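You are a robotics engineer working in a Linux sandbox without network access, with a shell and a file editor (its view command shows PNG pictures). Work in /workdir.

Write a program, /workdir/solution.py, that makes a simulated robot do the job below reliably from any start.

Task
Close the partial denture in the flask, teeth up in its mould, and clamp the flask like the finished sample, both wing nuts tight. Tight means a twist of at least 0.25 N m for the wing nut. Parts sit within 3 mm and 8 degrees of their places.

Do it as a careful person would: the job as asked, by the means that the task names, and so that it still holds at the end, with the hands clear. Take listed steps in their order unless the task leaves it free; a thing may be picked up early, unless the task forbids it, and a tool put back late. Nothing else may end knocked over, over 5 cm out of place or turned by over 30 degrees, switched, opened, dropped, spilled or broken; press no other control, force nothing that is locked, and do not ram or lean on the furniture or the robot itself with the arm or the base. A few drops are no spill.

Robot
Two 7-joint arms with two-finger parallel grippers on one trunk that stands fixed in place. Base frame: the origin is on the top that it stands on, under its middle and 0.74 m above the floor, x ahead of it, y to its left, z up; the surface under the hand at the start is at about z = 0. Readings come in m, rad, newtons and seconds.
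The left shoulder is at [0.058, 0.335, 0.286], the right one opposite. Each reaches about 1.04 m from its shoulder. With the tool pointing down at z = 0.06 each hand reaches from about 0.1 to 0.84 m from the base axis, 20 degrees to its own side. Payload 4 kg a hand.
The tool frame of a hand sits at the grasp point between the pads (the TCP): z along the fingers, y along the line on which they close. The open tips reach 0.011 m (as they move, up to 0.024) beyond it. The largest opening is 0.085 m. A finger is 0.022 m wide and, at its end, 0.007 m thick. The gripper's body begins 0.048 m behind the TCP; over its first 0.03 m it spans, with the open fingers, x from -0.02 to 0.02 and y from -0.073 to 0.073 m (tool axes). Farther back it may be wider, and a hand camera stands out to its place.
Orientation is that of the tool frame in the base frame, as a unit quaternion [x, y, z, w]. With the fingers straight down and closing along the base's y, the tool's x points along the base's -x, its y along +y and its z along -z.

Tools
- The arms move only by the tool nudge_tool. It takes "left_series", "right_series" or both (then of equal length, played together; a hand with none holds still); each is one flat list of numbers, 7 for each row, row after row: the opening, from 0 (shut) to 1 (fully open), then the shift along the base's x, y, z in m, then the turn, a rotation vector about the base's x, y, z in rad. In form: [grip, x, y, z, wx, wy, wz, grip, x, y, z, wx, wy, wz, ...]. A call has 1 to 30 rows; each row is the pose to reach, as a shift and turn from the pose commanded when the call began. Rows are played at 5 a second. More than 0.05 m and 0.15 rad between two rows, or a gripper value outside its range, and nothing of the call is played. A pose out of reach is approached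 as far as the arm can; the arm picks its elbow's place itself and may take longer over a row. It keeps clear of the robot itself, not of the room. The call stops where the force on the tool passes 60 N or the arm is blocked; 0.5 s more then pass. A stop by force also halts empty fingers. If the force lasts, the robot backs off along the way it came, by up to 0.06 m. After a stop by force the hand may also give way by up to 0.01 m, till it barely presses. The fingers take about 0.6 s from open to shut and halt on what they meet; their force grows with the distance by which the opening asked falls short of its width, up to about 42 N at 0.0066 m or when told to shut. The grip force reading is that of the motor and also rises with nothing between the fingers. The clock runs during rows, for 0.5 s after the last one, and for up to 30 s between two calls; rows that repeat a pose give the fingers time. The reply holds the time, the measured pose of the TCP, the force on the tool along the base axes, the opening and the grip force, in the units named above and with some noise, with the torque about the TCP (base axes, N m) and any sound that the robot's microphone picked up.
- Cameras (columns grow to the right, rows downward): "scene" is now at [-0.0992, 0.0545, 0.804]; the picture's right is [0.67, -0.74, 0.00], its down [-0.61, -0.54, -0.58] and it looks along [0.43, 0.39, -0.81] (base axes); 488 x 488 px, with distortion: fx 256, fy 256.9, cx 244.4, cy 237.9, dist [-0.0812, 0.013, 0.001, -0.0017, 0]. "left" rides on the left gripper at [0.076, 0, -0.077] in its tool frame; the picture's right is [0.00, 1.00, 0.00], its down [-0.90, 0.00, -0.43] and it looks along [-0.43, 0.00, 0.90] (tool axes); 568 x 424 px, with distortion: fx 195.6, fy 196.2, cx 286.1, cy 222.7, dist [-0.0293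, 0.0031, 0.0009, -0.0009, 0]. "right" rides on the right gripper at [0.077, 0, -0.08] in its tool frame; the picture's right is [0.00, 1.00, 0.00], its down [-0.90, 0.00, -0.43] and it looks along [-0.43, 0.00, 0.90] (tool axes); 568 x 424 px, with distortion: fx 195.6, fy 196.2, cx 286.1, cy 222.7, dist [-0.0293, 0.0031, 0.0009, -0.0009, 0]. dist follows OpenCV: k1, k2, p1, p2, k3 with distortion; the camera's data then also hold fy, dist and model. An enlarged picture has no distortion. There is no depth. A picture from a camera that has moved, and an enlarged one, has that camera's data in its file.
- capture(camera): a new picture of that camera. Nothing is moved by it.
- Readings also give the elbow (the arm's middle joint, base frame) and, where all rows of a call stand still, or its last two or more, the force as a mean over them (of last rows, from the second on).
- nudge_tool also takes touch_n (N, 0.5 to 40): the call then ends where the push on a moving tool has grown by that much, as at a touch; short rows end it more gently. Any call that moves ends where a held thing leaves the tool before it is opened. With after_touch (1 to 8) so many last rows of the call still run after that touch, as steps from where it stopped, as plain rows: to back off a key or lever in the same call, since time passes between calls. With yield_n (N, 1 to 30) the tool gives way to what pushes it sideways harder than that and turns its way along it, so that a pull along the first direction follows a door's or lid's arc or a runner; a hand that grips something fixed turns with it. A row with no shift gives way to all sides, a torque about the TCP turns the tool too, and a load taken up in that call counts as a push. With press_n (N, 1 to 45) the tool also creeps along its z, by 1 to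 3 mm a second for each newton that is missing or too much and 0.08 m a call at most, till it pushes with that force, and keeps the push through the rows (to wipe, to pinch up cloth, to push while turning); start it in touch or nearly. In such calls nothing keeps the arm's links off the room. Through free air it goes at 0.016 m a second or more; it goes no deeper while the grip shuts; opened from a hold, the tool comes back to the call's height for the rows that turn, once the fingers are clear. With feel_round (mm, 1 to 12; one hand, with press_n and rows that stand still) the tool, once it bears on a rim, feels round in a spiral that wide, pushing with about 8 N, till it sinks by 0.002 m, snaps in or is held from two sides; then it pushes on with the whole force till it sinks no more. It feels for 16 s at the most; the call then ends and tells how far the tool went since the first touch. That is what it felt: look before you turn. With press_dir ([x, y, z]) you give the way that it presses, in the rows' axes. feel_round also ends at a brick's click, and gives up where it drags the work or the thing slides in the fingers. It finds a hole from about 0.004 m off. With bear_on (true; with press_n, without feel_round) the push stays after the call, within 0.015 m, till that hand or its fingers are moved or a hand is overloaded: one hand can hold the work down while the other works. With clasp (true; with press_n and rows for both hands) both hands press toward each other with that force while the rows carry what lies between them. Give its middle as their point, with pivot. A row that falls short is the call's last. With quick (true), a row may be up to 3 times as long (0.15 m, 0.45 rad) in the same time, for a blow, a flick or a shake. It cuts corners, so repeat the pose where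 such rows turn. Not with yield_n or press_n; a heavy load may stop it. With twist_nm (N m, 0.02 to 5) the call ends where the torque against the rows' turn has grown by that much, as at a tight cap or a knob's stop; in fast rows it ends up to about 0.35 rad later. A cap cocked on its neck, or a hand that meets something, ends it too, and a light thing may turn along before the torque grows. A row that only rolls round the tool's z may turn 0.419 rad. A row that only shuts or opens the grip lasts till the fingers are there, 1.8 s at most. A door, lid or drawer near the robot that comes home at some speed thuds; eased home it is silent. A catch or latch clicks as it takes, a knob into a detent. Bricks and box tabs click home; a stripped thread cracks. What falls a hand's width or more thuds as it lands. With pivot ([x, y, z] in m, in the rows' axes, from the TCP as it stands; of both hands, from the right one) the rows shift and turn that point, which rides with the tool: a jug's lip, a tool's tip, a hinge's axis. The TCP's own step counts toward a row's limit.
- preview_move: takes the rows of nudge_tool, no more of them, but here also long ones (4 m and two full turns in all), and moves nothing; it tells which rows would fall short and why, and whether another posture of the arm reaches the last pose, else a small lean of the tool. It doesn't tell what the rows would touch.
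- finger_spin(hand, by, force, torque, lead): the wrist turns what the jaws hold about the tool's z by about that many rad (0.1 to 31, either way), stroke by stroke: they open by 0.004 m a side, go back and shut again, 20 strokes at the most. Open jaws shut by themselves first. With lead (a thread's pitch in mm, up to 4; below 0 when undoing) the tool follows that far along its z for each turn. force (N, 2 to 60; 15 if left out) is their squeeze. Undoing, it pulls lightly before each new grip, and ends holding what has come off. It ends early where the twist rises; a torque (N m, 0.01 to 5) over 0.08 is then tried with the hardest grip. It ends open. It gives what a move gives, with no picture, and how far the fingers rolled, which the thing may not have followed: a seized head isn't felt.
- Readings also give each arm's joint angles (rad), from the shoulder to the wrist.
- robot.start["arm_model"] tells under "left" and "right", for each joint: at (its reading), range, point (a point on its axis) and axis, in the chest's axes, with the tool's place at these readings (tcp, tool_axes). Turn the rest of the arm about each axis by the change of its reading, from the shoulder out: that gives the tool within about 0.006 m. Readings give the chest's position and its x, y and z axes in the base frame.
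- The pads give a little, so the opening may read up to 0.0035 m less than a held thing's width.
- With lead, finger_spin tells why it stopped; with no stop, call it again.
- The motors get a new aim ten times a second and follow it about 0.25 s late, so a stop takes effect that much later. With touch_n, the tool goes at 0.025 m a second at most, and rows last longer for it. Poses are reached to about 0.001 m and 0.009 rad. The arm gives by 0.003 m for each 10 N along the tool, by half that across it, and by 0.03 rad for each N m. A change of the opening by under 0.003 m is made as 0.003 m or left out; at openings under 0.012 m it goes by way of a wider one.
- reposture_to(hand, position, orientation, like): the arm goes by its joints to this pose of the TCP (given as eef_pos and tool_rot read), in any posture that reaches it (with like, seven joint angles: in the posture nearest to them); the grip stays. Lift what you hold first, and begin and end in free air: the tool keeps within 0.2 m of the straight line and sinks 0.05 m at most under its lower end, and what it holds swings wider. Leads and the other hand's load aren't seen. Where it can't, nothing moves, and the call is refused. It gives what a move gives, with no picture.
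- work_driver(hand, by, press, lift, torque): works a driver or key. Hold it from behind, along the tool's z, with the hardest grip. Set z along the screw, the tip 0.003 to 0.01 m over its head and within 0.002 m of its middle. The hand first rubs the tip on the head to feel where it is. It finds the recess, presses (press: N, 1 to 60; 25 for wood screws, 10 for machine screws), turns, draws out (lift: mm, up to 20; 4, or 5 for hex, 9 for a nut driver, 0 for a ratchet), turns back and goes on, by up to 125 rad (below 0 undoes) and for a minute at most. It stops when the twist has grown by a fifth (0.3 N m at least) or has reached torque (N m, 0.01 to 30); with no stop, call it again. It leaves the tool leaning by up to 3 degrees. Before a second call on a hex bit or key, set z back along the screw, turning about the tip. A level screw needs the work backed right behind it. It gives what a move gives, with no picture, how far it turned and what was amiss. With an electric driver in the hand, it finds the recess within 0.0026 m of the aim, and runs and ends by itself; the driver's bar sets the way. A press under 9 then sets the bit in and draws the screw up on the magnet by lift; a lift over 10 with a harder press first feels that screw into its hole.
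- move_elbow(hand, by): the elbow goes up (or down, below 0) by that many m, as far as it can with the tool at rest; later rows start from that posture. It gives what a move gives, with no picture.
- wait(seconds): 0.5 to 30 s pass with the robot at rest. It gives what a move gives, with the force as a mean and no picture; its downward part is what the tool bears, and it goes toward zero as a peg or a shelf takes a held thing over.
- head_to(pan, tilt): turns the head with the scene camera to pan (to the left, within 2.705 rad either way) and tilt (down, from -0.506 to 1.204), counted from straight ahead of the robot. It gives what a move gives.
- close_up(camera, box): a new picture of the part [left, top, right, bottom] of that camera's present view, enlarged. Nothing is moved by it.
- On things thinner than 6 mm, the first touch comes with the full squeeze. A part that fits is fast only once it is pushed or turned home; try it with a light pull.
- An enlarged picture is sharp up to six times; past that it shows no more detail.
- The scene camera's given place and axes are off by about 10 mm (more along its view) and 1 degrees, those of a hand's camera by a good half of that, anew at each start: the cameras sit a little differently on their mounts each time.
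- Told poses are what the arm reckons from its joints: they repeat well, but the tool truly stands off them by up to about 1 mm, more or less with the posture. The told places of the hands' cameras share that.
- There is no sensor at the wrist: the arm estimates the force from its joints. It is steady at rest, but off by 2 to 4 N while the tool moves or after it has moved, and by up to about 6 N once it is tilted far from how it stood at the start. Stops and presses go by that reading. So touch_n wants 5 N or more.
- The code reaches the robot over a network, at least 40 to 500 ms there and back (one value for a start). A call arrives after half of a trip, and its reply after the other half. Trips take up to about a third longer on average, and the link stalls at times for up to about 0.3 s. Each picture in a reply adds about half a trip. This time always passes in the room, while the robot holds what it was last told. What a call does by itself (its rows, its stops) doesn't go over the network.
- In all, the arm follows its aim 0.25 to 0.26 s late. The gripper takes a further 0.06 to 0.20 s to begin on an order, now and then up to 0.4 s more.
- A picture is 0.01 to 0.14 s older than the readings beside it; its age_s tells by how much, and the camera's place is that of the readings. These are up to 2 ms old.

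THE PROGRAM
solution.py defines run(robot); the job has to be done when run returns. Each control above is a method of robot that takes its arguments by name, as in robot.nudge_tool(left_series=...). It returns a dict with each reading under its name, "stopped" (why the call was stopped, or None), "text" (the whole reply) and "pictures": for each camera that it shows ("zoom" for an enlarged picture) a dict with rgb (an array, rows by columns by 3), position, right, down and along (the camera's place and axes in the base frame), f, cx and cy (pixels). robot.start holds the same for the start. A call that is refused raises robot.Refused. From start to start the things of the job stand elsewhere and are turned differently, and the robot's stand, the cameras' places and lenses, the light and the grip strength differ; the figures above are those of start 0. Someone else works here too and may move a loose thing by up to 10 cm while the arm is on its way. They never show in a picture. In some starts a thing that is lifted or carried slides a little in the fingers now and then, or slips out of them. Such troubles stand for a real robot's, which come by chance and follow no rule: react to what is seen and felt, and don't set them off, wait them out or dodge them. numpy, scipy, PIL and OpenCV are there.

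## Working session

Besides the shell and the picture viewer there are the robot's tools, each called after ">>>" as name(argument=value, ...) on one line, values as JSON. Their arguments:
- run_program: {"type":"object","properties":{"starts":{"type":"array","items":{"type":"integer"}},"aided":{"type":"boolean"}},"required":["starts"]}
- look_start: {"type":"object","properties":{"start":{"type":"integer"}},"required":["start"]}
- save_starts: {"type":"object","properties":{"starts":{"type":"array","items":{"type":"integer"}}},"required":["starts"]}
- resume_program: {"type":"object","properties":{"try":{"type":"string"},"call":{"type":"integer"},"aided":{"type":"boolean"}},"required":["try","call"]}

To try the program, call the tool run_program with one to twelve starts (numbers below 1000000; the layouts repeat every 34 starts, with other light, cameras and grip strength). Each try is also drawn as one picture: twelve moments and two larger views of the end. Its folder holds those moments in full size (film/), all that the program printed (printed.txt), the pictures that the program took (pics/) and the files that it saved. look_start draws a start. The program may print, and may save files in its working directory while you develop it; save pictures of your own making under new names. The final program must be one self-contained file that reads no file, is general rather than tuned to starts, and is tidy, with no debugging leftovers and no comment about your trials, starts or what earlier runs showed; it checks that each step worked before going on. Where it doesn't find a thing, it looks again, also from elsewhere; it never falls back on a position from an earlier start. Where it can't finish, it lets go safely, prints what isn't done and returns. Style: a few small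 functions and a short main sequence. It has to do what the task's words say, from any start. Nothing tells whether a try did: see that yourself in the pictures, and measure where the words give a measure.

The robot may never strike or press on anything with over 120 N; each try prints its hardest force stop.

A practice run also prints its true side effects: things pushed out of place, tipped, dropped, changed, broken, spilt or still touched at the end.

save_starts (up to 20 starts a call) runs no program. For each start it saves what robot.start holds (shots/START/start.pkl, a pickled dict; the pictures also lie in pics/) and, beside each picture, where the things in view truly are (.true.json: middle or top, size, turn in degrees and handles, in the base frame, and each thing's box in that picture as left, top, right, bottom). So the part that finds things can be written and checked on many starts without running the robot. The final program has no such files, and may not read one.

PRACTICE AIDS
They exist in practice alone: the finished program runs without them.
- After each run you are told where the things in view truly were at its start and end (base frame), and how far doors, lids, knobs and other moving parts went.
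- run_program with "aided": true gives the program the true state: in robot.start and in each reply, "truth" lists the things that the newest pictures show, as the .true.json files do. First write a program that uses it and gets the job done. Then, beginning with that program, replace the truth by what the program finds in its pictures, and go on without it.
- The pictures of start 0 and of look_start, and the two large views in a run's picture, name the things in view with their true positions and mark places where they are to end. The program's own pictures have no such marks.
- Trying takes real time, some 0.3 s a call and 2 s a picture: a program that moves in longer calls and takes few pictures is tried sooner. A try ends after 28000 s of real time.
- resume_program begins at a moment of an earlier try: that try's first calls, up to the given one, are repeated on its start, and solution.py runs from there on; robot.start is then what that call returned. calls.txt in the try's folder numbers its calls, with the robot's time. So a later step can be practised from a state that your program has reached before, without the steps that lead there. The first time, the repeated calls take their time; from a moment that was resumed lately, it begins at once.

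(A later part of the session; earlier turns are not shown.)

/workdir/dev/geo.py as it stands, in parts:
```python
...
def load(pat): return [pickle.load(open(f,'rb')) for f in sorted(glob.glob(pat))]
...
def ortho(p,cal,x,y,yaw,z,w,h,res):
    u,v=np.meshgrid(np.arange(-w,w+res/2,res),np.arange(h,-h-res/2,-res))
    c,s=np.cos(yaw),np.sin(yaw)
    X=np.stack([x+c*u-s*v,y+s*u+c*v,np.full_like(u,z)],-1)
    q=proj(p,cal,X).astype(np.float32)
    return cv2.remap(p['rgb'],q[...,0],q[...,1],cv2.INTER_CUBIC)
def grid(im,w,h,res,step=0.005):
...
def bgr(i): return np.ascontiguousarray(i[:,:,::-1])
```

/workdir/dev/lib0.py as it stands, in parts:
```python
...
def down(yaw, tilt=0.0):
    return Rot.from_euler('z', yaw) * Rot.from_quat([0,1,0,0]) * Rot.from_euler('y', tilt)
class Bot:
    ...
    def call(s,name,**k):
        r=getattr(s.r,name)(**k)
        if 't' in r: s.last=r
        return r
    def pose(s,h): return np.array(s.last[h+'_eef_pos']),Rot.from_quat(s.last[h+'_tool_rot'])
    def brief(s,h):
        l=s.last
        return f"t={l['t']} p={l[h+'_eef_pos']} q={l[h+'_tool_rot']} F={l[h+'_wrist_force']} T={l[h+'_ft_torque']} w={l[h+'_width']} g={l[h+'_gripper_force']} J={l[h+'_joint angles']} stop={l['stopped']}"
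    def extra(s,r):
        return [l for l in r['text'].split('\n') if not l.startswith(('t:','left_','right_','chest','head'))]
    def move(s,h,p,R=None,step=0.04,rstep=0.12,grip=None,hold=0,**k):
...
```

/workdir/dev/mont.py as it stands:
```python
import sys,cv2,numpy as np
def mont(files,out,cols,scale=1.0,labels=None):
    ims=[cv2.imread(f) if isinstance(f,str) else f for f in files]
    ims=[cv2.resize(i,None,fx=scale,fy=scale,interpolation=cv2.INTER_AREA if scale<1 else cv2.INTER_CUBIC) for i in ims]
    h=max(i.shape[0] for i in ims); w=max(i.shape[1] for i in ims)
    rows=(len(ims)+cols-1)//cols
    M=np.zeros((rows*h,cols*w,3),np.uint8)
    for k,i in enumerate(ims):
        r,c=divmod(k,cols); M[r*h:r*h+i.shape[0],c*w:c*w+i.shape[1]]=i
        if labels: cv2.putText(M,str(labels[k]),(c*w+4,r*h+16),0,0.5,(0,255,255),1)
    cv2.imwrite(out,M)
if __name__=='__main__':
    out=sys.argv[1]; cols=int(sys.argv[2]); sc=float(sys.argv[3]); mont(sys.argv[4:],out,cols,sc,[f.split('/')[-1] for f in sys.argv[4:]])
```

View /workdir/dev/m1.png

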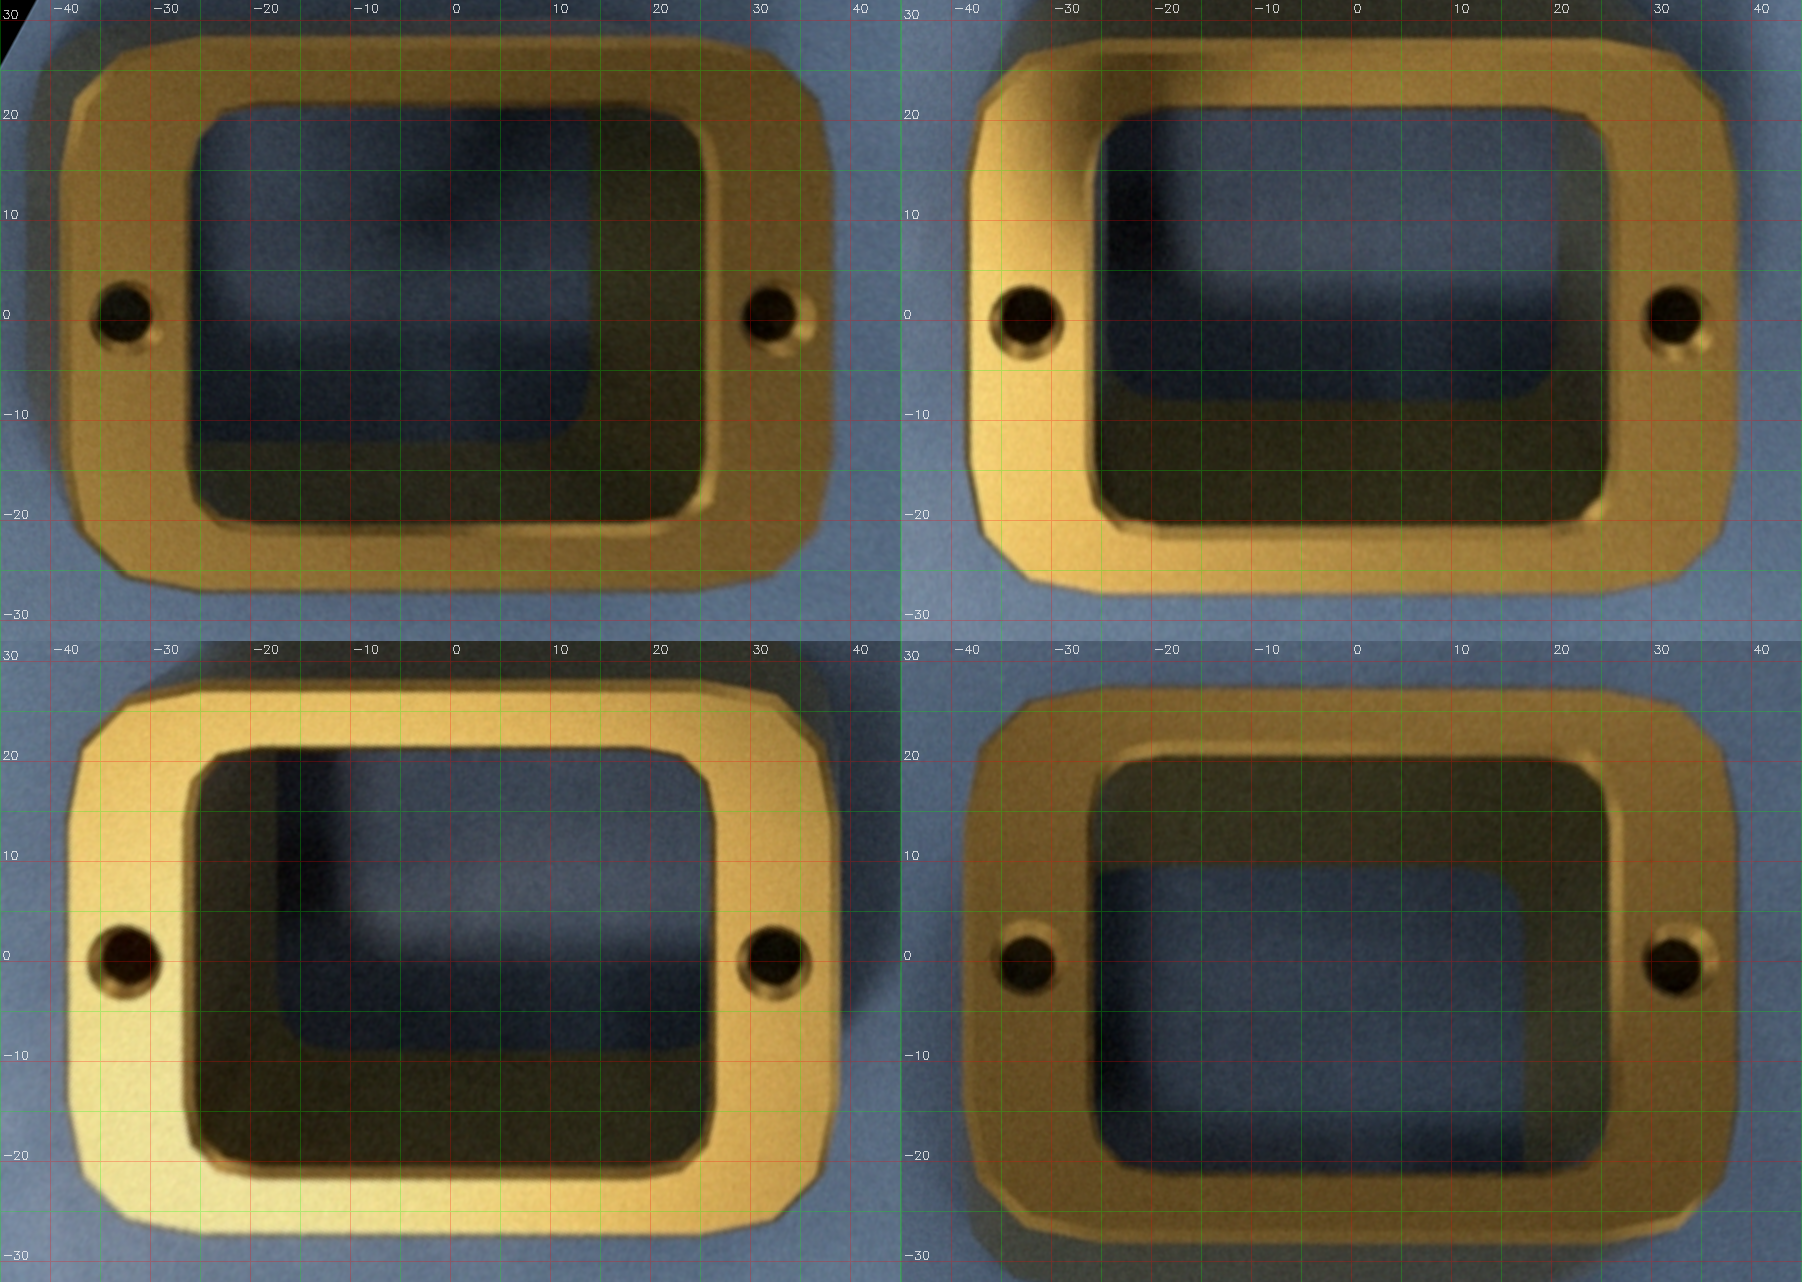

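```bash
cd /workdir; cat > dev/o1.py <<'E'
import sys; sys.path.insert(0,'dev')
from geo import *
from mont import mont
cal=np.load('dev/cal0.npy')
def O(n,i,x,y,yaw,z,w,h,res,step=0.005):
    p=load(f'runs/005_start0/v*_{n}.pkl')[i]
    return bgr(grid(ortho(p,cal,x,y,np.radians(yaw),z,w,h,res),w,h,res,step))
ims=[O('lower',0,0.472,0.5,171,0.022,0.045,0.032,0.0001),O('lower',4,0.472,0.5,171,0.022,0.045,0.032,0.0001),
O('clamp',2,0.428,0.599,1,0.012,0.081,0.045,0.00018),O('clamp',4,0.428,0.599,1,0.012,0.081,0.045,0.00018),
O('bar',1,0.211,0.355,92,0.01,0.081,0.025,0.00018),O('bar',4,0.211,0.355,92,0.01,0.081,0.025,0.00018)]
M=np.vstack([np.hstack([a[:,:900],b[:,:900]]) for a,b in zip(ims[::2],ims[1::2])]); cv2.imwrite('dev/m1.png',M)
ims=[O('denture',i,0.222,0.511,-144,0.008,0.024,0.016,0.00008) for i in range(0,6,1)]+[O('nut2',i,0.352,0.73,139,0.0105,0.024,0.016,0.00008) for i in range(6)]
mont(ims,'dev/m2.png',3)
E
python3 dev/o1.py
```

```text
(no output)
```

View /workdir/dev/m1.png

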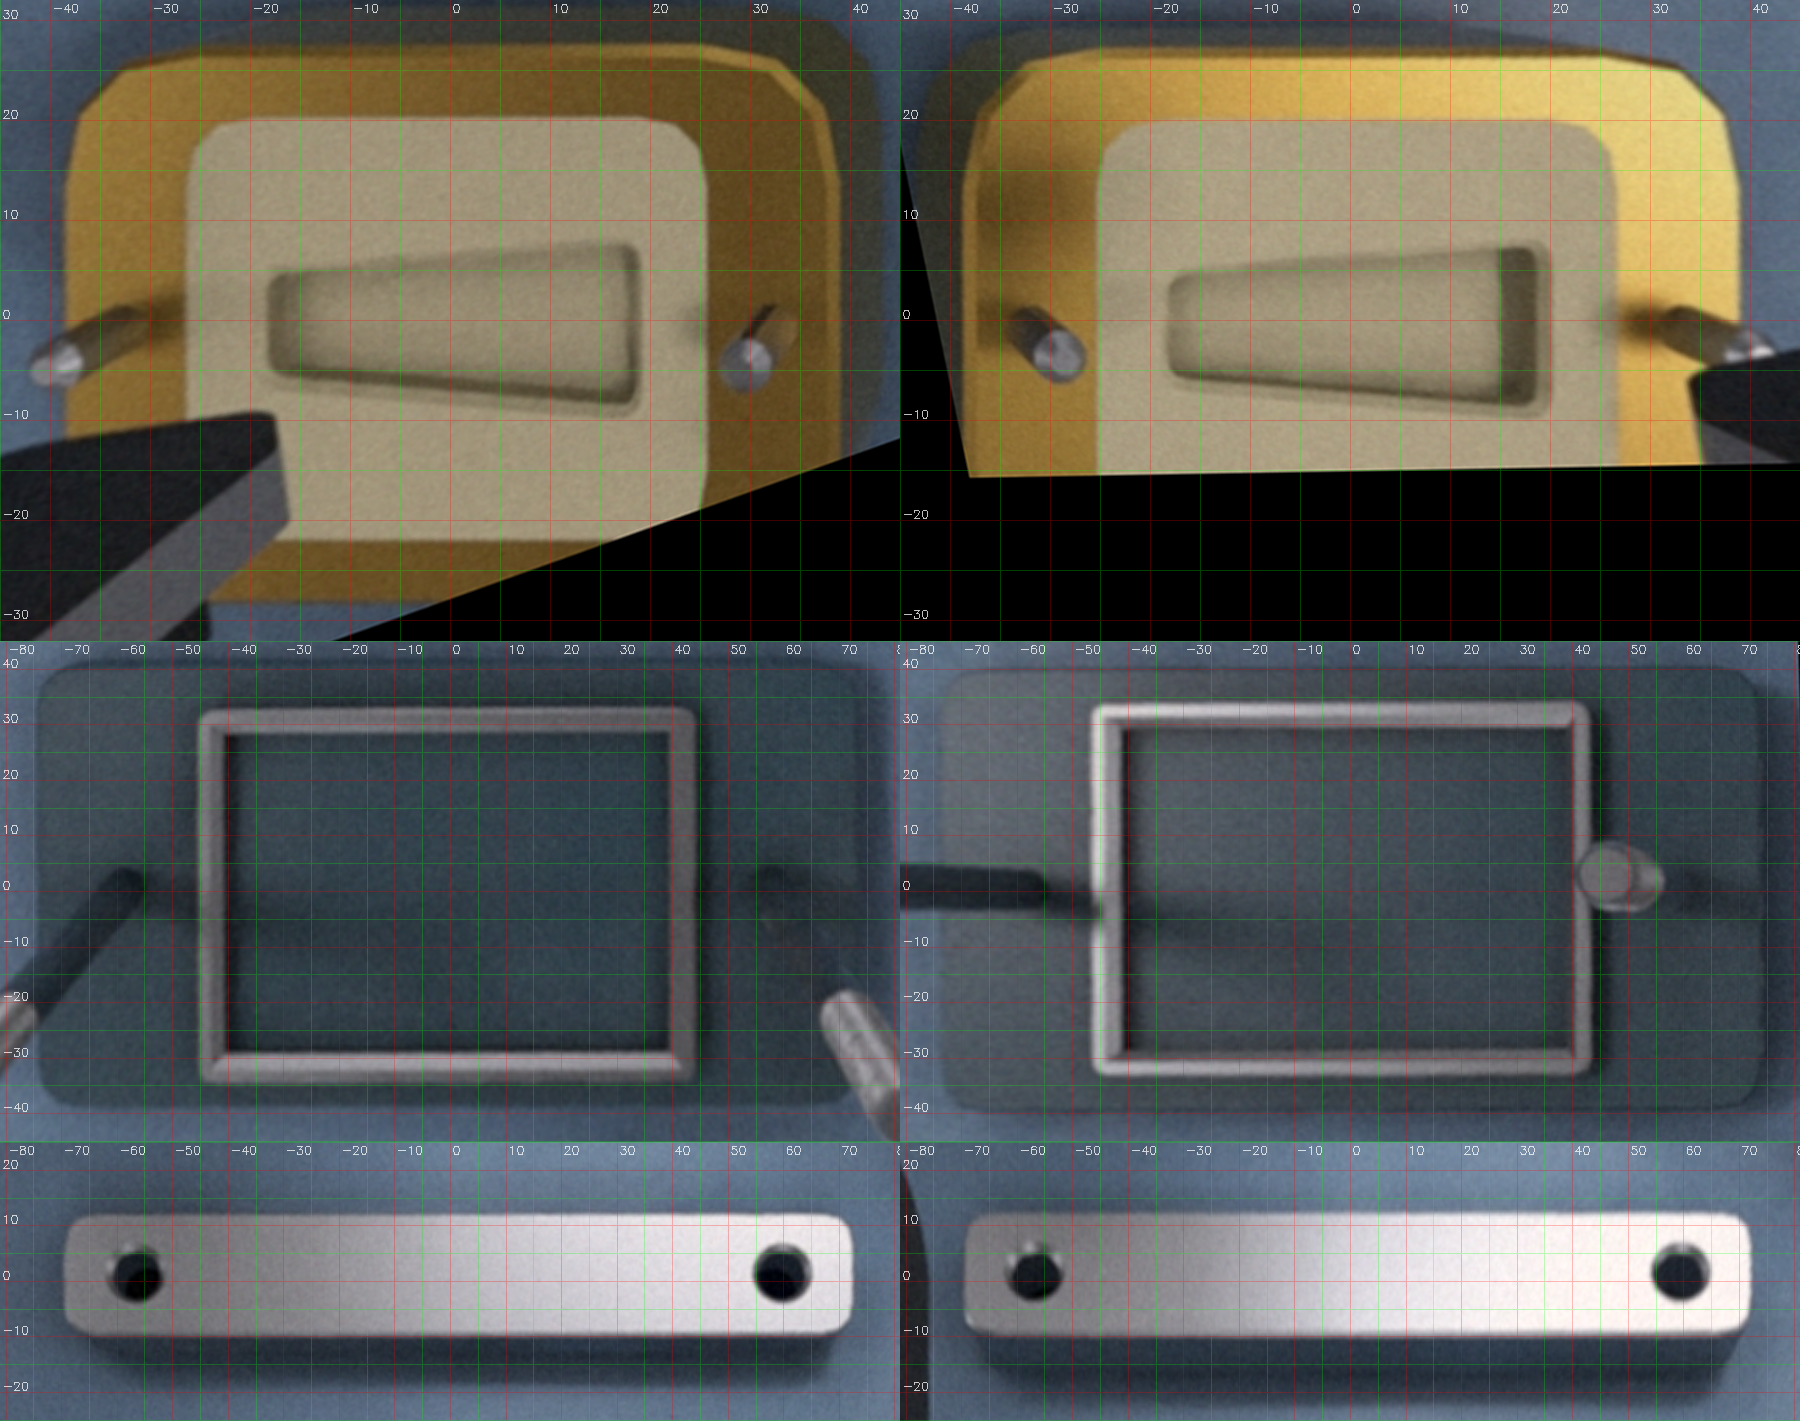

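View /workdir/dev/m2.png

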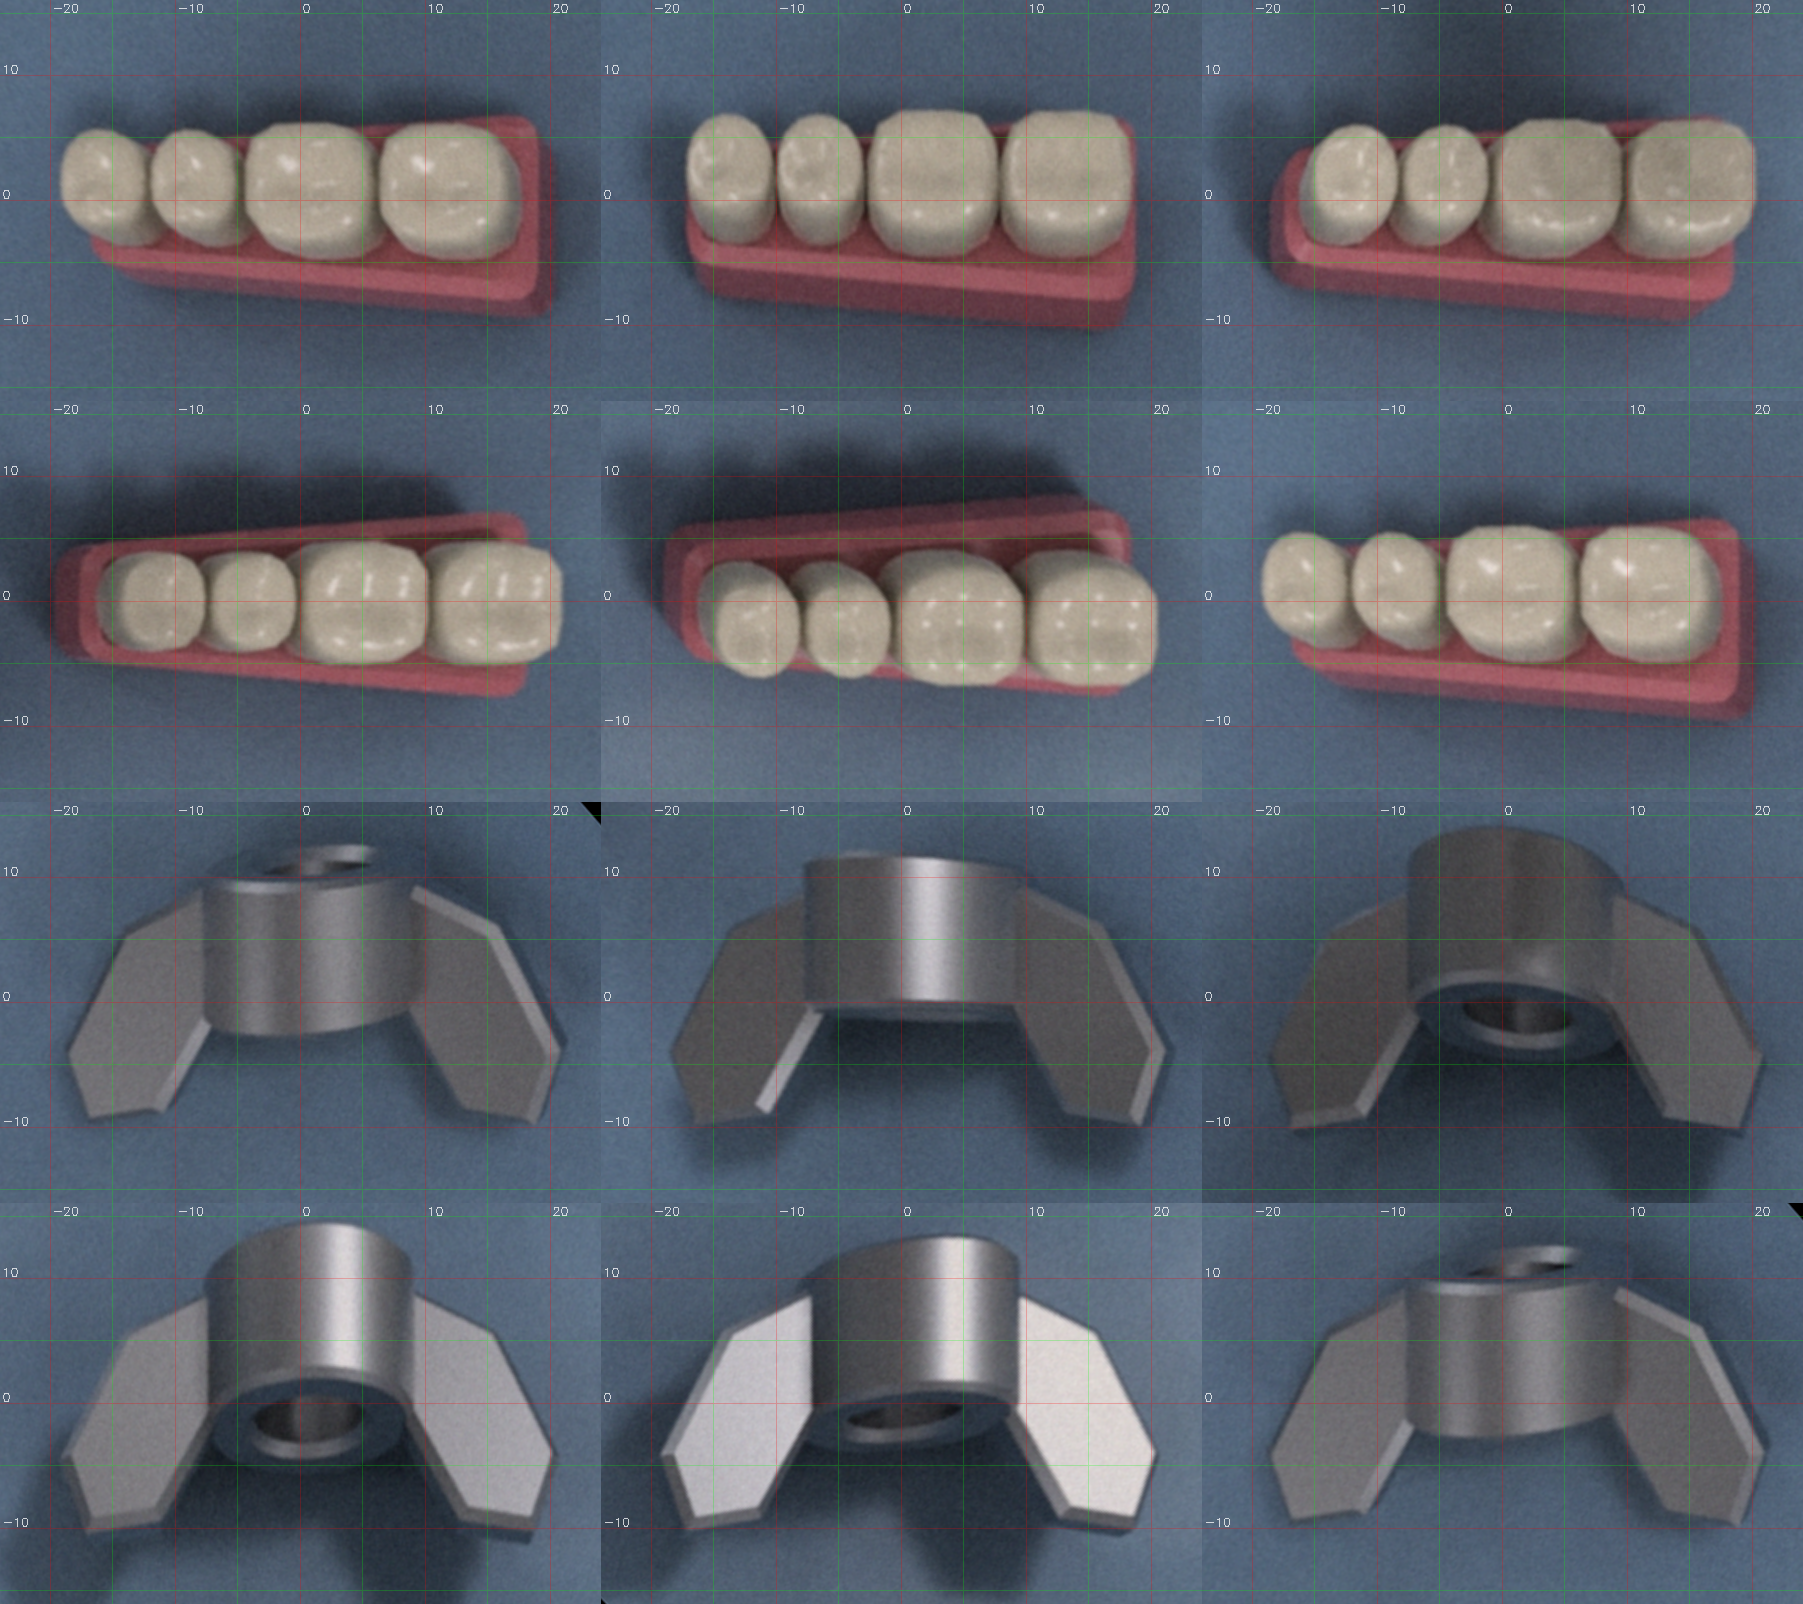

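```bash
cd /workdir; cat > solution.py <<'E'
import sys; sys.path.insert(0,'/workdir/dev')
from lib0 import *
import time
def prev(b,h,poses):
    p0,R0=b.pose(h); rows=[]
    for p,R in poses: rows+= [1.0,*(np.array(p)-p0),*((R*R0.inv()).as_rotvec())]
    t=time.time()
    try: r=b.r.preview_move(**{h+'_series':[float(x) for x in rows]})
    except b.r.Refused as e: print('REF',e); return
    print(h,poses[-1][0],round(time.time()-t,2),'|',r['text'],'|',[k for k in r if k not in('text','stopped','pictures')][:3])
def run(robot):
    b=Bot(robot)
    for h,p in (('left',(0.031,-0.16,0.03)),('right',(0.031,-0.16,0.03)),('left',(0.114,0.072,0.02)),('right',(0.036,0.206,0.03)),('left',(0.036,0.206,0.03)),('right',(-0.043,-0.37,0.02)),('left',(0.0,0,0.02)),('left',(0.3,0,0.02))):
        for yaw in (0,1.57,-1.57):
            prev(b,h,[((p[0],p[1],0.25),down(yaw)),(p,down(yaw))])
    r=b.move('left',[0.38,0.1,0.25],down(0,1.1)); print(b.brief('left'),b.extra(r))
    r=b.call('capture',camera='left')
    r=b.call('close_up',camera='left',box=[142,20,426,232])
    r=b.move('right',[0.38,-0.25,0.2],down(0,0)); print(b.brief('right'),b.extra(r))
    r=b.move('left',[0.38,0.0,0.2],down(1.57,1.2)); print(b.brief('left'),b.extra(r))
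    r=b.call('close_up',camera='left',box=[142,20,426,232])
    r=b.move('right',[0.38,-0.25,0.2],down(1.57,0)); print(b.brief('right'),b.extra(r))
    r=b.call('close_up',camera='left',box=[142,20,426,232])
    r=b.call('close_up',camera='left',box=[0,0,568,424]); print(r['text'],{k:v for k,v in r['pictures']['zoom'].items() if k!='rgb'})
E
```

```text
(no output)
```

>>> run_program(starts=[20], aided=true)

```text
start 20: the program ran to its end; ended at 20 s after 33 calls; force stops 0; side effects: none; picture: runs/006_start20/film.png
truly, at the start (base frame, m): flask clamp middle [0.031, -0.16, 0.047], turned 114.0 degrees; lower flask half middle [0.036, 0.206, 0.016], turned 69.0 degrees; partial denture middle [0.114, 0.072, 0.008], turned -88.0 degrees; flask ring middle [0.183, -0.153, 0.012], turned -69.0 degrees; flask lid middle [0.176, -0.012, 0.008], turned 177.0 degrees; pressure bar middle [0.278, 0.046, 0.005], turned -113.0 degrees; wing nut middle [0.22, -0.308, 0.009], turned 41.0 degrees; wing nut middle [-0.043, -0.37, 0.009], turned -94.0 degrees; sample sign middle [0.511, -0.12, 0.081], turned -90.0 degrees; finished sample middle [0.396, -0.12, 0.049], turned -75.0 degrees; gauze box middle [0.546, -0.34, 0.03], turned -99.0 degrees; pumice tub middle [0.536, 0.19, 0.05], turned -70.0 degrees
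truly, at the end (base frame, m): flask clamp middle [0.031, -0.16, 0.047], turned 114.0 degrees; lower flask half middle [0.036, 0.206, 0.016], turned 69.0 degrees; partial denture middle [0.114, 0.072, 0.008], turned -88.0 degrees; flask ring middle [0.183, -0.153, 0.012], turned -69.0 degrees; flask lid middle [0.176, -0.012, 0.008], turned 177.0 degrees; pressure bar middle [0.278, 0.046, 0.005], turned -113.0 degrees; wing nut middle [0.22, -0.308, 0.009], turned 41.0 degrees; wing nut middle [-0.043, -0.37, 0.009], turned -94.0 degrees; finished sample middle [0.396, -0.12, 0.049], turned -75.0 degrees; sample sign middle [0.511, -0.12, 0.081], turned -90.0 degrees; gauze box middle [0.546, -0.34, 0.03], turned -99.0 degrees; pumice tub middle [0.536, 0.19, 0.05], turned -70.0 degrees
 by [0.367, -0.367, 0.0] rad about the base axes) | ['right hand would fall short', 'truth']
left (0.0, 0, 0.02) 0.46 | left hand would fall short: row 1, 2 (row 1: the arm would meet the robot's body; short by 0.051 m and 0.0 rad; no clear posture reaches the last pose from here) | ['left hand would fall short', 'truth']
left (0.0, 0, 0.02) 0.5 | left hand would fall short: row 1, 2 (row 1: the arm would meet the robot's body; short by 0.045 m and 0.14 rad; no clear posture reaches the last pose from here) | ['left hand would fall short', 'truth']
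left (0.0, 0, 0.02) 0.45 | left hand would fall short: row 1, 2 (row 1: the arm would meet the robot's body; short by 0.046 m and 0.157 rad; no clear posture reaches the last pose from here) | ['left hand would fall short', 'truth']
left (0.3, 0, 0.02) 0.21 | every row is in reach | ['every row is in reach', 'truth']
left (0.3, 0, 0.02) 0.21 | every row is in reach | ['every row is in reach', 'truth']
left (0.3, 0, 0.02) 0.22 | every row is in reach | ['every row is in reach', 'truth']
t=7.3 p=[0.3947, 0.0693, 0.2751] q=[-0.002, 0.901, -0.003, -0.433] F=[1.0, 2.4, -0.7] T=[-0.05, 0.1, 0.27] w=0.0851 g=0.0 J=[0.159, 0.997, -0.728, 0.922, -0.03, 2.053, 2.304] stop=None ['left hand out of reach, approached as far as the arm can: row 9 (row 9: joint 6 at its end (1 is at the shoulder); short by 0.019 m and 0.105 rad)', "left joints allow a turn about the tool's z of: [0.873, -5.411]"]
t=11.3 p=[0.3796, -0.2498, 0.2002] q=[0.0, 1.0, -0.001, 0.0] F=[-0.4, 0.0, 1.5] T=[0.01, -0.11, 0.1] w=0.0851 g=0.0 J=[1.056, 0.26, 0.997, 2.053, -0.264, 0.962, -3.065] stop=None ["right joints allow a turn about the tool's z of: [1.047, -6.283]"]
t=15.1 p=[0.3794, 0.0005, 0.1998] q=[0.585, -0.584, 0.398, 0.398] F=[1.2, 0.7, 1.2] T=[0.49, -0.03, -0.11] w=0.0851 g=0.2 J=[-0.609, 1.08, -1.15, 2.253, -1.412, 0.251, 2.852] stop=None ["left joints allow a turn about the tool's z of: [2.967, -5.934]"]
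t=18.9 p=[0.3805, -0.2498, 0.1993] q=[0.708, -0.707, 0.0, 0.0] F=[0.8, 0.2, 1.5] T=[-0.01, 0.16, -0.03] w=0.0851 g=0.0 J=[0.822, 0.213, 0.691, 2.047, -0.168, 0.935, -1.611] stop=None ["right joints allow a turn about the tool's z of: [2.618, -4.887]"]
0.93 times; it has an f, cx and cy of its own {'position': array([0.3803, 0.0465, 0.3008]), 'right': array([-1.e+00, -1.e-03, -1.e-04]), 'down': array([-6.000e-04,  7.313e-01, -6.820e-01]), 'along': array([ 7.000e-04, -6.820e-01, -7.313e-01]), 'f': 181.3, 'cx': 284.5, 'cy': 222.5, 'age_s': 0.048}
```

```bash
cd /workdir/runs; d=$(ls -d *start20 | tail -1); cut -c1-520 $d/printed.txt; cd ..; python3 dev/mont.py dev/m1.png 3 1 $(ls runs/$d/pics/*.png | grep -v 000_)
```

```text
left (0.031, -0.16, 0.03) 0.23 | every row is in reach | ['every row is in reach', 'truth']
left (0.031, -0.16, 0.03) 0.26 | every row is in reach | ['every row is in reach', 'truth']
left (0.031, -0.16, 0.03) 0.25 | every row is in reach | ['every row is in reach', 'truth']
right (0.031, -0.16, 0.03) 0.53 | right hand would fall short: row 1, 2 (row 1: the arm would meet the robot's body; short by 0.164 m and 0.0 rad; no clear posture reaches the last pose from here; it does with the tool turned by [-0.262, 0.0, 0.0] rad about the base axes) | ['right hand would fall short', 'truth']
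right (0.031, -0.16, 0.03) 0.49 | right hand would fall short: row 1, 2 (row 1: the arm would meet the robot's body; short by 0.222 m and 0.576 rad; no clear posture reaches the last pose from here; it does with the tool turned by [-0.192, -0.192, 0.0] rad about the base axes) | ['right hand would fall short', 'truth']
right (0.031, -0.16, 0.03) 0.49 | right hand would fall short: row 1, 2 (row 1: the arm would meet the robot's body; short by 0.232 m and 0.611 rad; no clear posture reaches the last pose from here; it does with the tool turned by [-0.192, -0.192, 0.0] rad about the base axes) | ['right hand would fall short', 'truth']
left (0.114, 0.072, 0.02) 0.25 | every row is in reach | ['every row is in reach', 'truth']
left (0.114, 0.072, 0.02) 0.25 | every row is in reach | ['every row is in reach', 'truth']
left (0.114, 0.072, 0.02) 0.23 | every row is in reach | ['every row is in reach', 'truth']
right (0.036, 0.206, 0.03) 0.53 | right hand would fall short: row 1, 2 (row 1: the arm would meet the robot's body; short by 0.343 m and 0.0 rad; another posture of the arm reaches the last pose) | ['right hand would fall short', 'truth']
right (0.036, 0.206, 0.03) 0.61 | right hand would fall short: row 1 (row 1: the arm would meet the robot's body; short by 0.035 m and 0.052 rad; another posture of the arm reaches the last pose) | ['right hand would fall short', 'truth']
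right (0.036, 0.206, 0.03) 0.42 | right hand would fall short: row 1, 2 (row 1: joint 6, 7 at its end (1 is at the shoulder); short by 0.409 m and 0.698 rad; no clear posture reaches the last pose from here; it does with the tool turned by [0.262, 0.0, 0.0] rad about the base axes) | ['right hand would fall short', 'truth']
left (0.036, 0.206, 0.03) 0.43 | left hand would fall short: row 2 (row 2: the arm would meet the robot's body; short by 0.157 m and 0.0 rad; no clear posture reaches the last pose from here; it does with the tool turned by [0.367, 0.367, 0.0] rad about the base axes) | ['left hand would fall short', 'truth']
left (0.036, 0.206, 0.03) 0.48 | left hand would fall short: row 2 (row 2: joint 4 at its end (1 is at the shoulder); short by 0.149 m and 0.0 rad; no clear posture reaches the last pose from here; it does with the tool turned by [0.367, 0.367, 0.0] rad about the base axes) | ['left hand would fall short', 'truth']
left (0.036, 0.206, 0.03) 0.44 | left hand would fall short: row 2 (row 2: the arm would meet the robot's body; short by 0.215 m and 0.0 rad; no clear posture reaches the last pose from here; it does with the tool turned by [0.367, 0.367, 0.0] rad about the base axes) | ['left hand would fall short', 'truth']
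right (-0.043, -0.37, 0.02) 0.45 | right hand would fall short: row 1, 2 (row 1: the arm would meet the robot's body; short by 0.163 m and 0.0 rad; no clear posture reaches the last pose from here; it does with the tool turned by [0.367, -0.367, 0.0] rad about the base axes) | ['right hand would fall short', 'truth']
right (-0.043, -0.37, 0.02) 0.44 | right hand would fall short: row 1, 2 (row 1: the arm would meet the robot's body; short by 0.058 m and 0.175 rad; no clear posture reaches the last pose from here; it does with the tool turned by [0.0, -0.524, 0.0] rad about the base axes) | ['right hand would fall short', 'truth']
right (-0.043, -0.37, 0.02) 0.46 | right hand would fall short: row 1, 2 (row 1: the arm would meet the robot's body; short by 0.106 m and 0.314 rad; no clear posture reaches the last pose from here; it does with the tool turned by [0.367, -0.367, 0.0] rad about the base axes) | ['right hand would fall short', 'truth']
left (0.0, 0, 0.02) 0.46 | left hand would fall short: row 1, 2 (row 1: the arm would meet the robot's body; short by 0.051 m and 0.0 rad; no clear posture reaches the last pose from here) | ['left hand would fall short', 'truth']
left (0.0, 0, 0.02) 0.5 | left hand would fall short: row 1, 2 (row 1: the arm would meet the robot's body; short by 0.045 m and 0.14 rad; no clear posture reaches the last pose from here) | ['left hand would fall short', 'truth']
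left (0.0, 0, 0.02) 0.45 | left hand would fall short: row 1, 2 (row 1: the arm would meet the robot's body; short by 0.046 m and 0.157 rad; no clear posture reaches the last pose from here) | ['left hand would fall short', 'truth']
left (0.3, 0, 0.02) 0.21 | every row is in reach | ['every row is in reach', 'truth']
left (0.3, 0, 0.02) 0.21 | every row is in reach | ['every row is in reach', 'truth']
left (0.3, 0, 0.02) 0.22 | every row is in reach | ['every row is in reach', 'truth']
t=7.3 p=[0.3947, 0.0693, 0.2751] q=[-0.002, 0.901, -0.003, -0.433] F=[1.0, 2.4, -0.7] T=[-0.05, 0.1, 0.27] w=0.0851 g=0.0 J=[0.159, 0.997, -0.728, 0.922, -0.03, 2.053, 2.304] stop=None ['left hand out of reach, approached as far as the arm can: row 9 (row 9: joint 6 at its end (1 is at the shoulder); short by 0.019 m and 0.105 rad)', "left joints allow a turn about the tool's z of: [0.873, -5.411]"]
t=11.3 p=[0.3796, -0.2498, 0.2002] q=[0.0, 1.0, -0.001, 0.0] F=[-0.4, 0.0, 1.5] T=[0.01, -0.11, 0.1] w=0.0851 g=0.0 J=[1.056, 0.26, 0.997, 2.053, -0.264, 0.962, -3.065] stop=None ["right joints allow a turn about the tool's z of: [1.047, -6.283]"]
t=15.1 p=[0.3794, 0.0005, 0.1998] q=[0.585, -0.584, 0.398, 0.398] F=[1.2, 0.7, 1.2] T=[0.49, -0.03, -0.11] w=0.0851 g=0.2 J=[-0.609, 1.08, -1.15, 2.253, -1.412, 0.251, 2.852] stop=None ["left joints allow a turn about the tool's z of: [2.967, -5.934]"]
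t=18.9 p=[0.3805, -0.2498, 0.1993] q=[0.708, -0.707, 0.0, 0.0] F=[0.8, 0.2, 1.5] T=[-0.01, 0.16, -0.03] w=0.0851 g=0.0 J=[0.822, 0.213, 0.691, 2.047, -0.168, 0.935, -1.611] stop=None ["right joints allow a turn about the tool's z of: [2.618, -4.887]"]
0.93 times; it has an f, cx and cy of its own {'position': array([0.3803, 0.0465, 0.3008]), 'right': array([-1.e+00, -1.e-03, -1.e-04]), 'down': array([-6.000e-04,  7.313e-01, -6.820e-01]), 'along': array([ 7.000e-04, -6.820e-01, -7.313e-01]), 'f': 181.3, 'cx': 284.5, 'cy': 222.5, 'age_s': 0.048}
```

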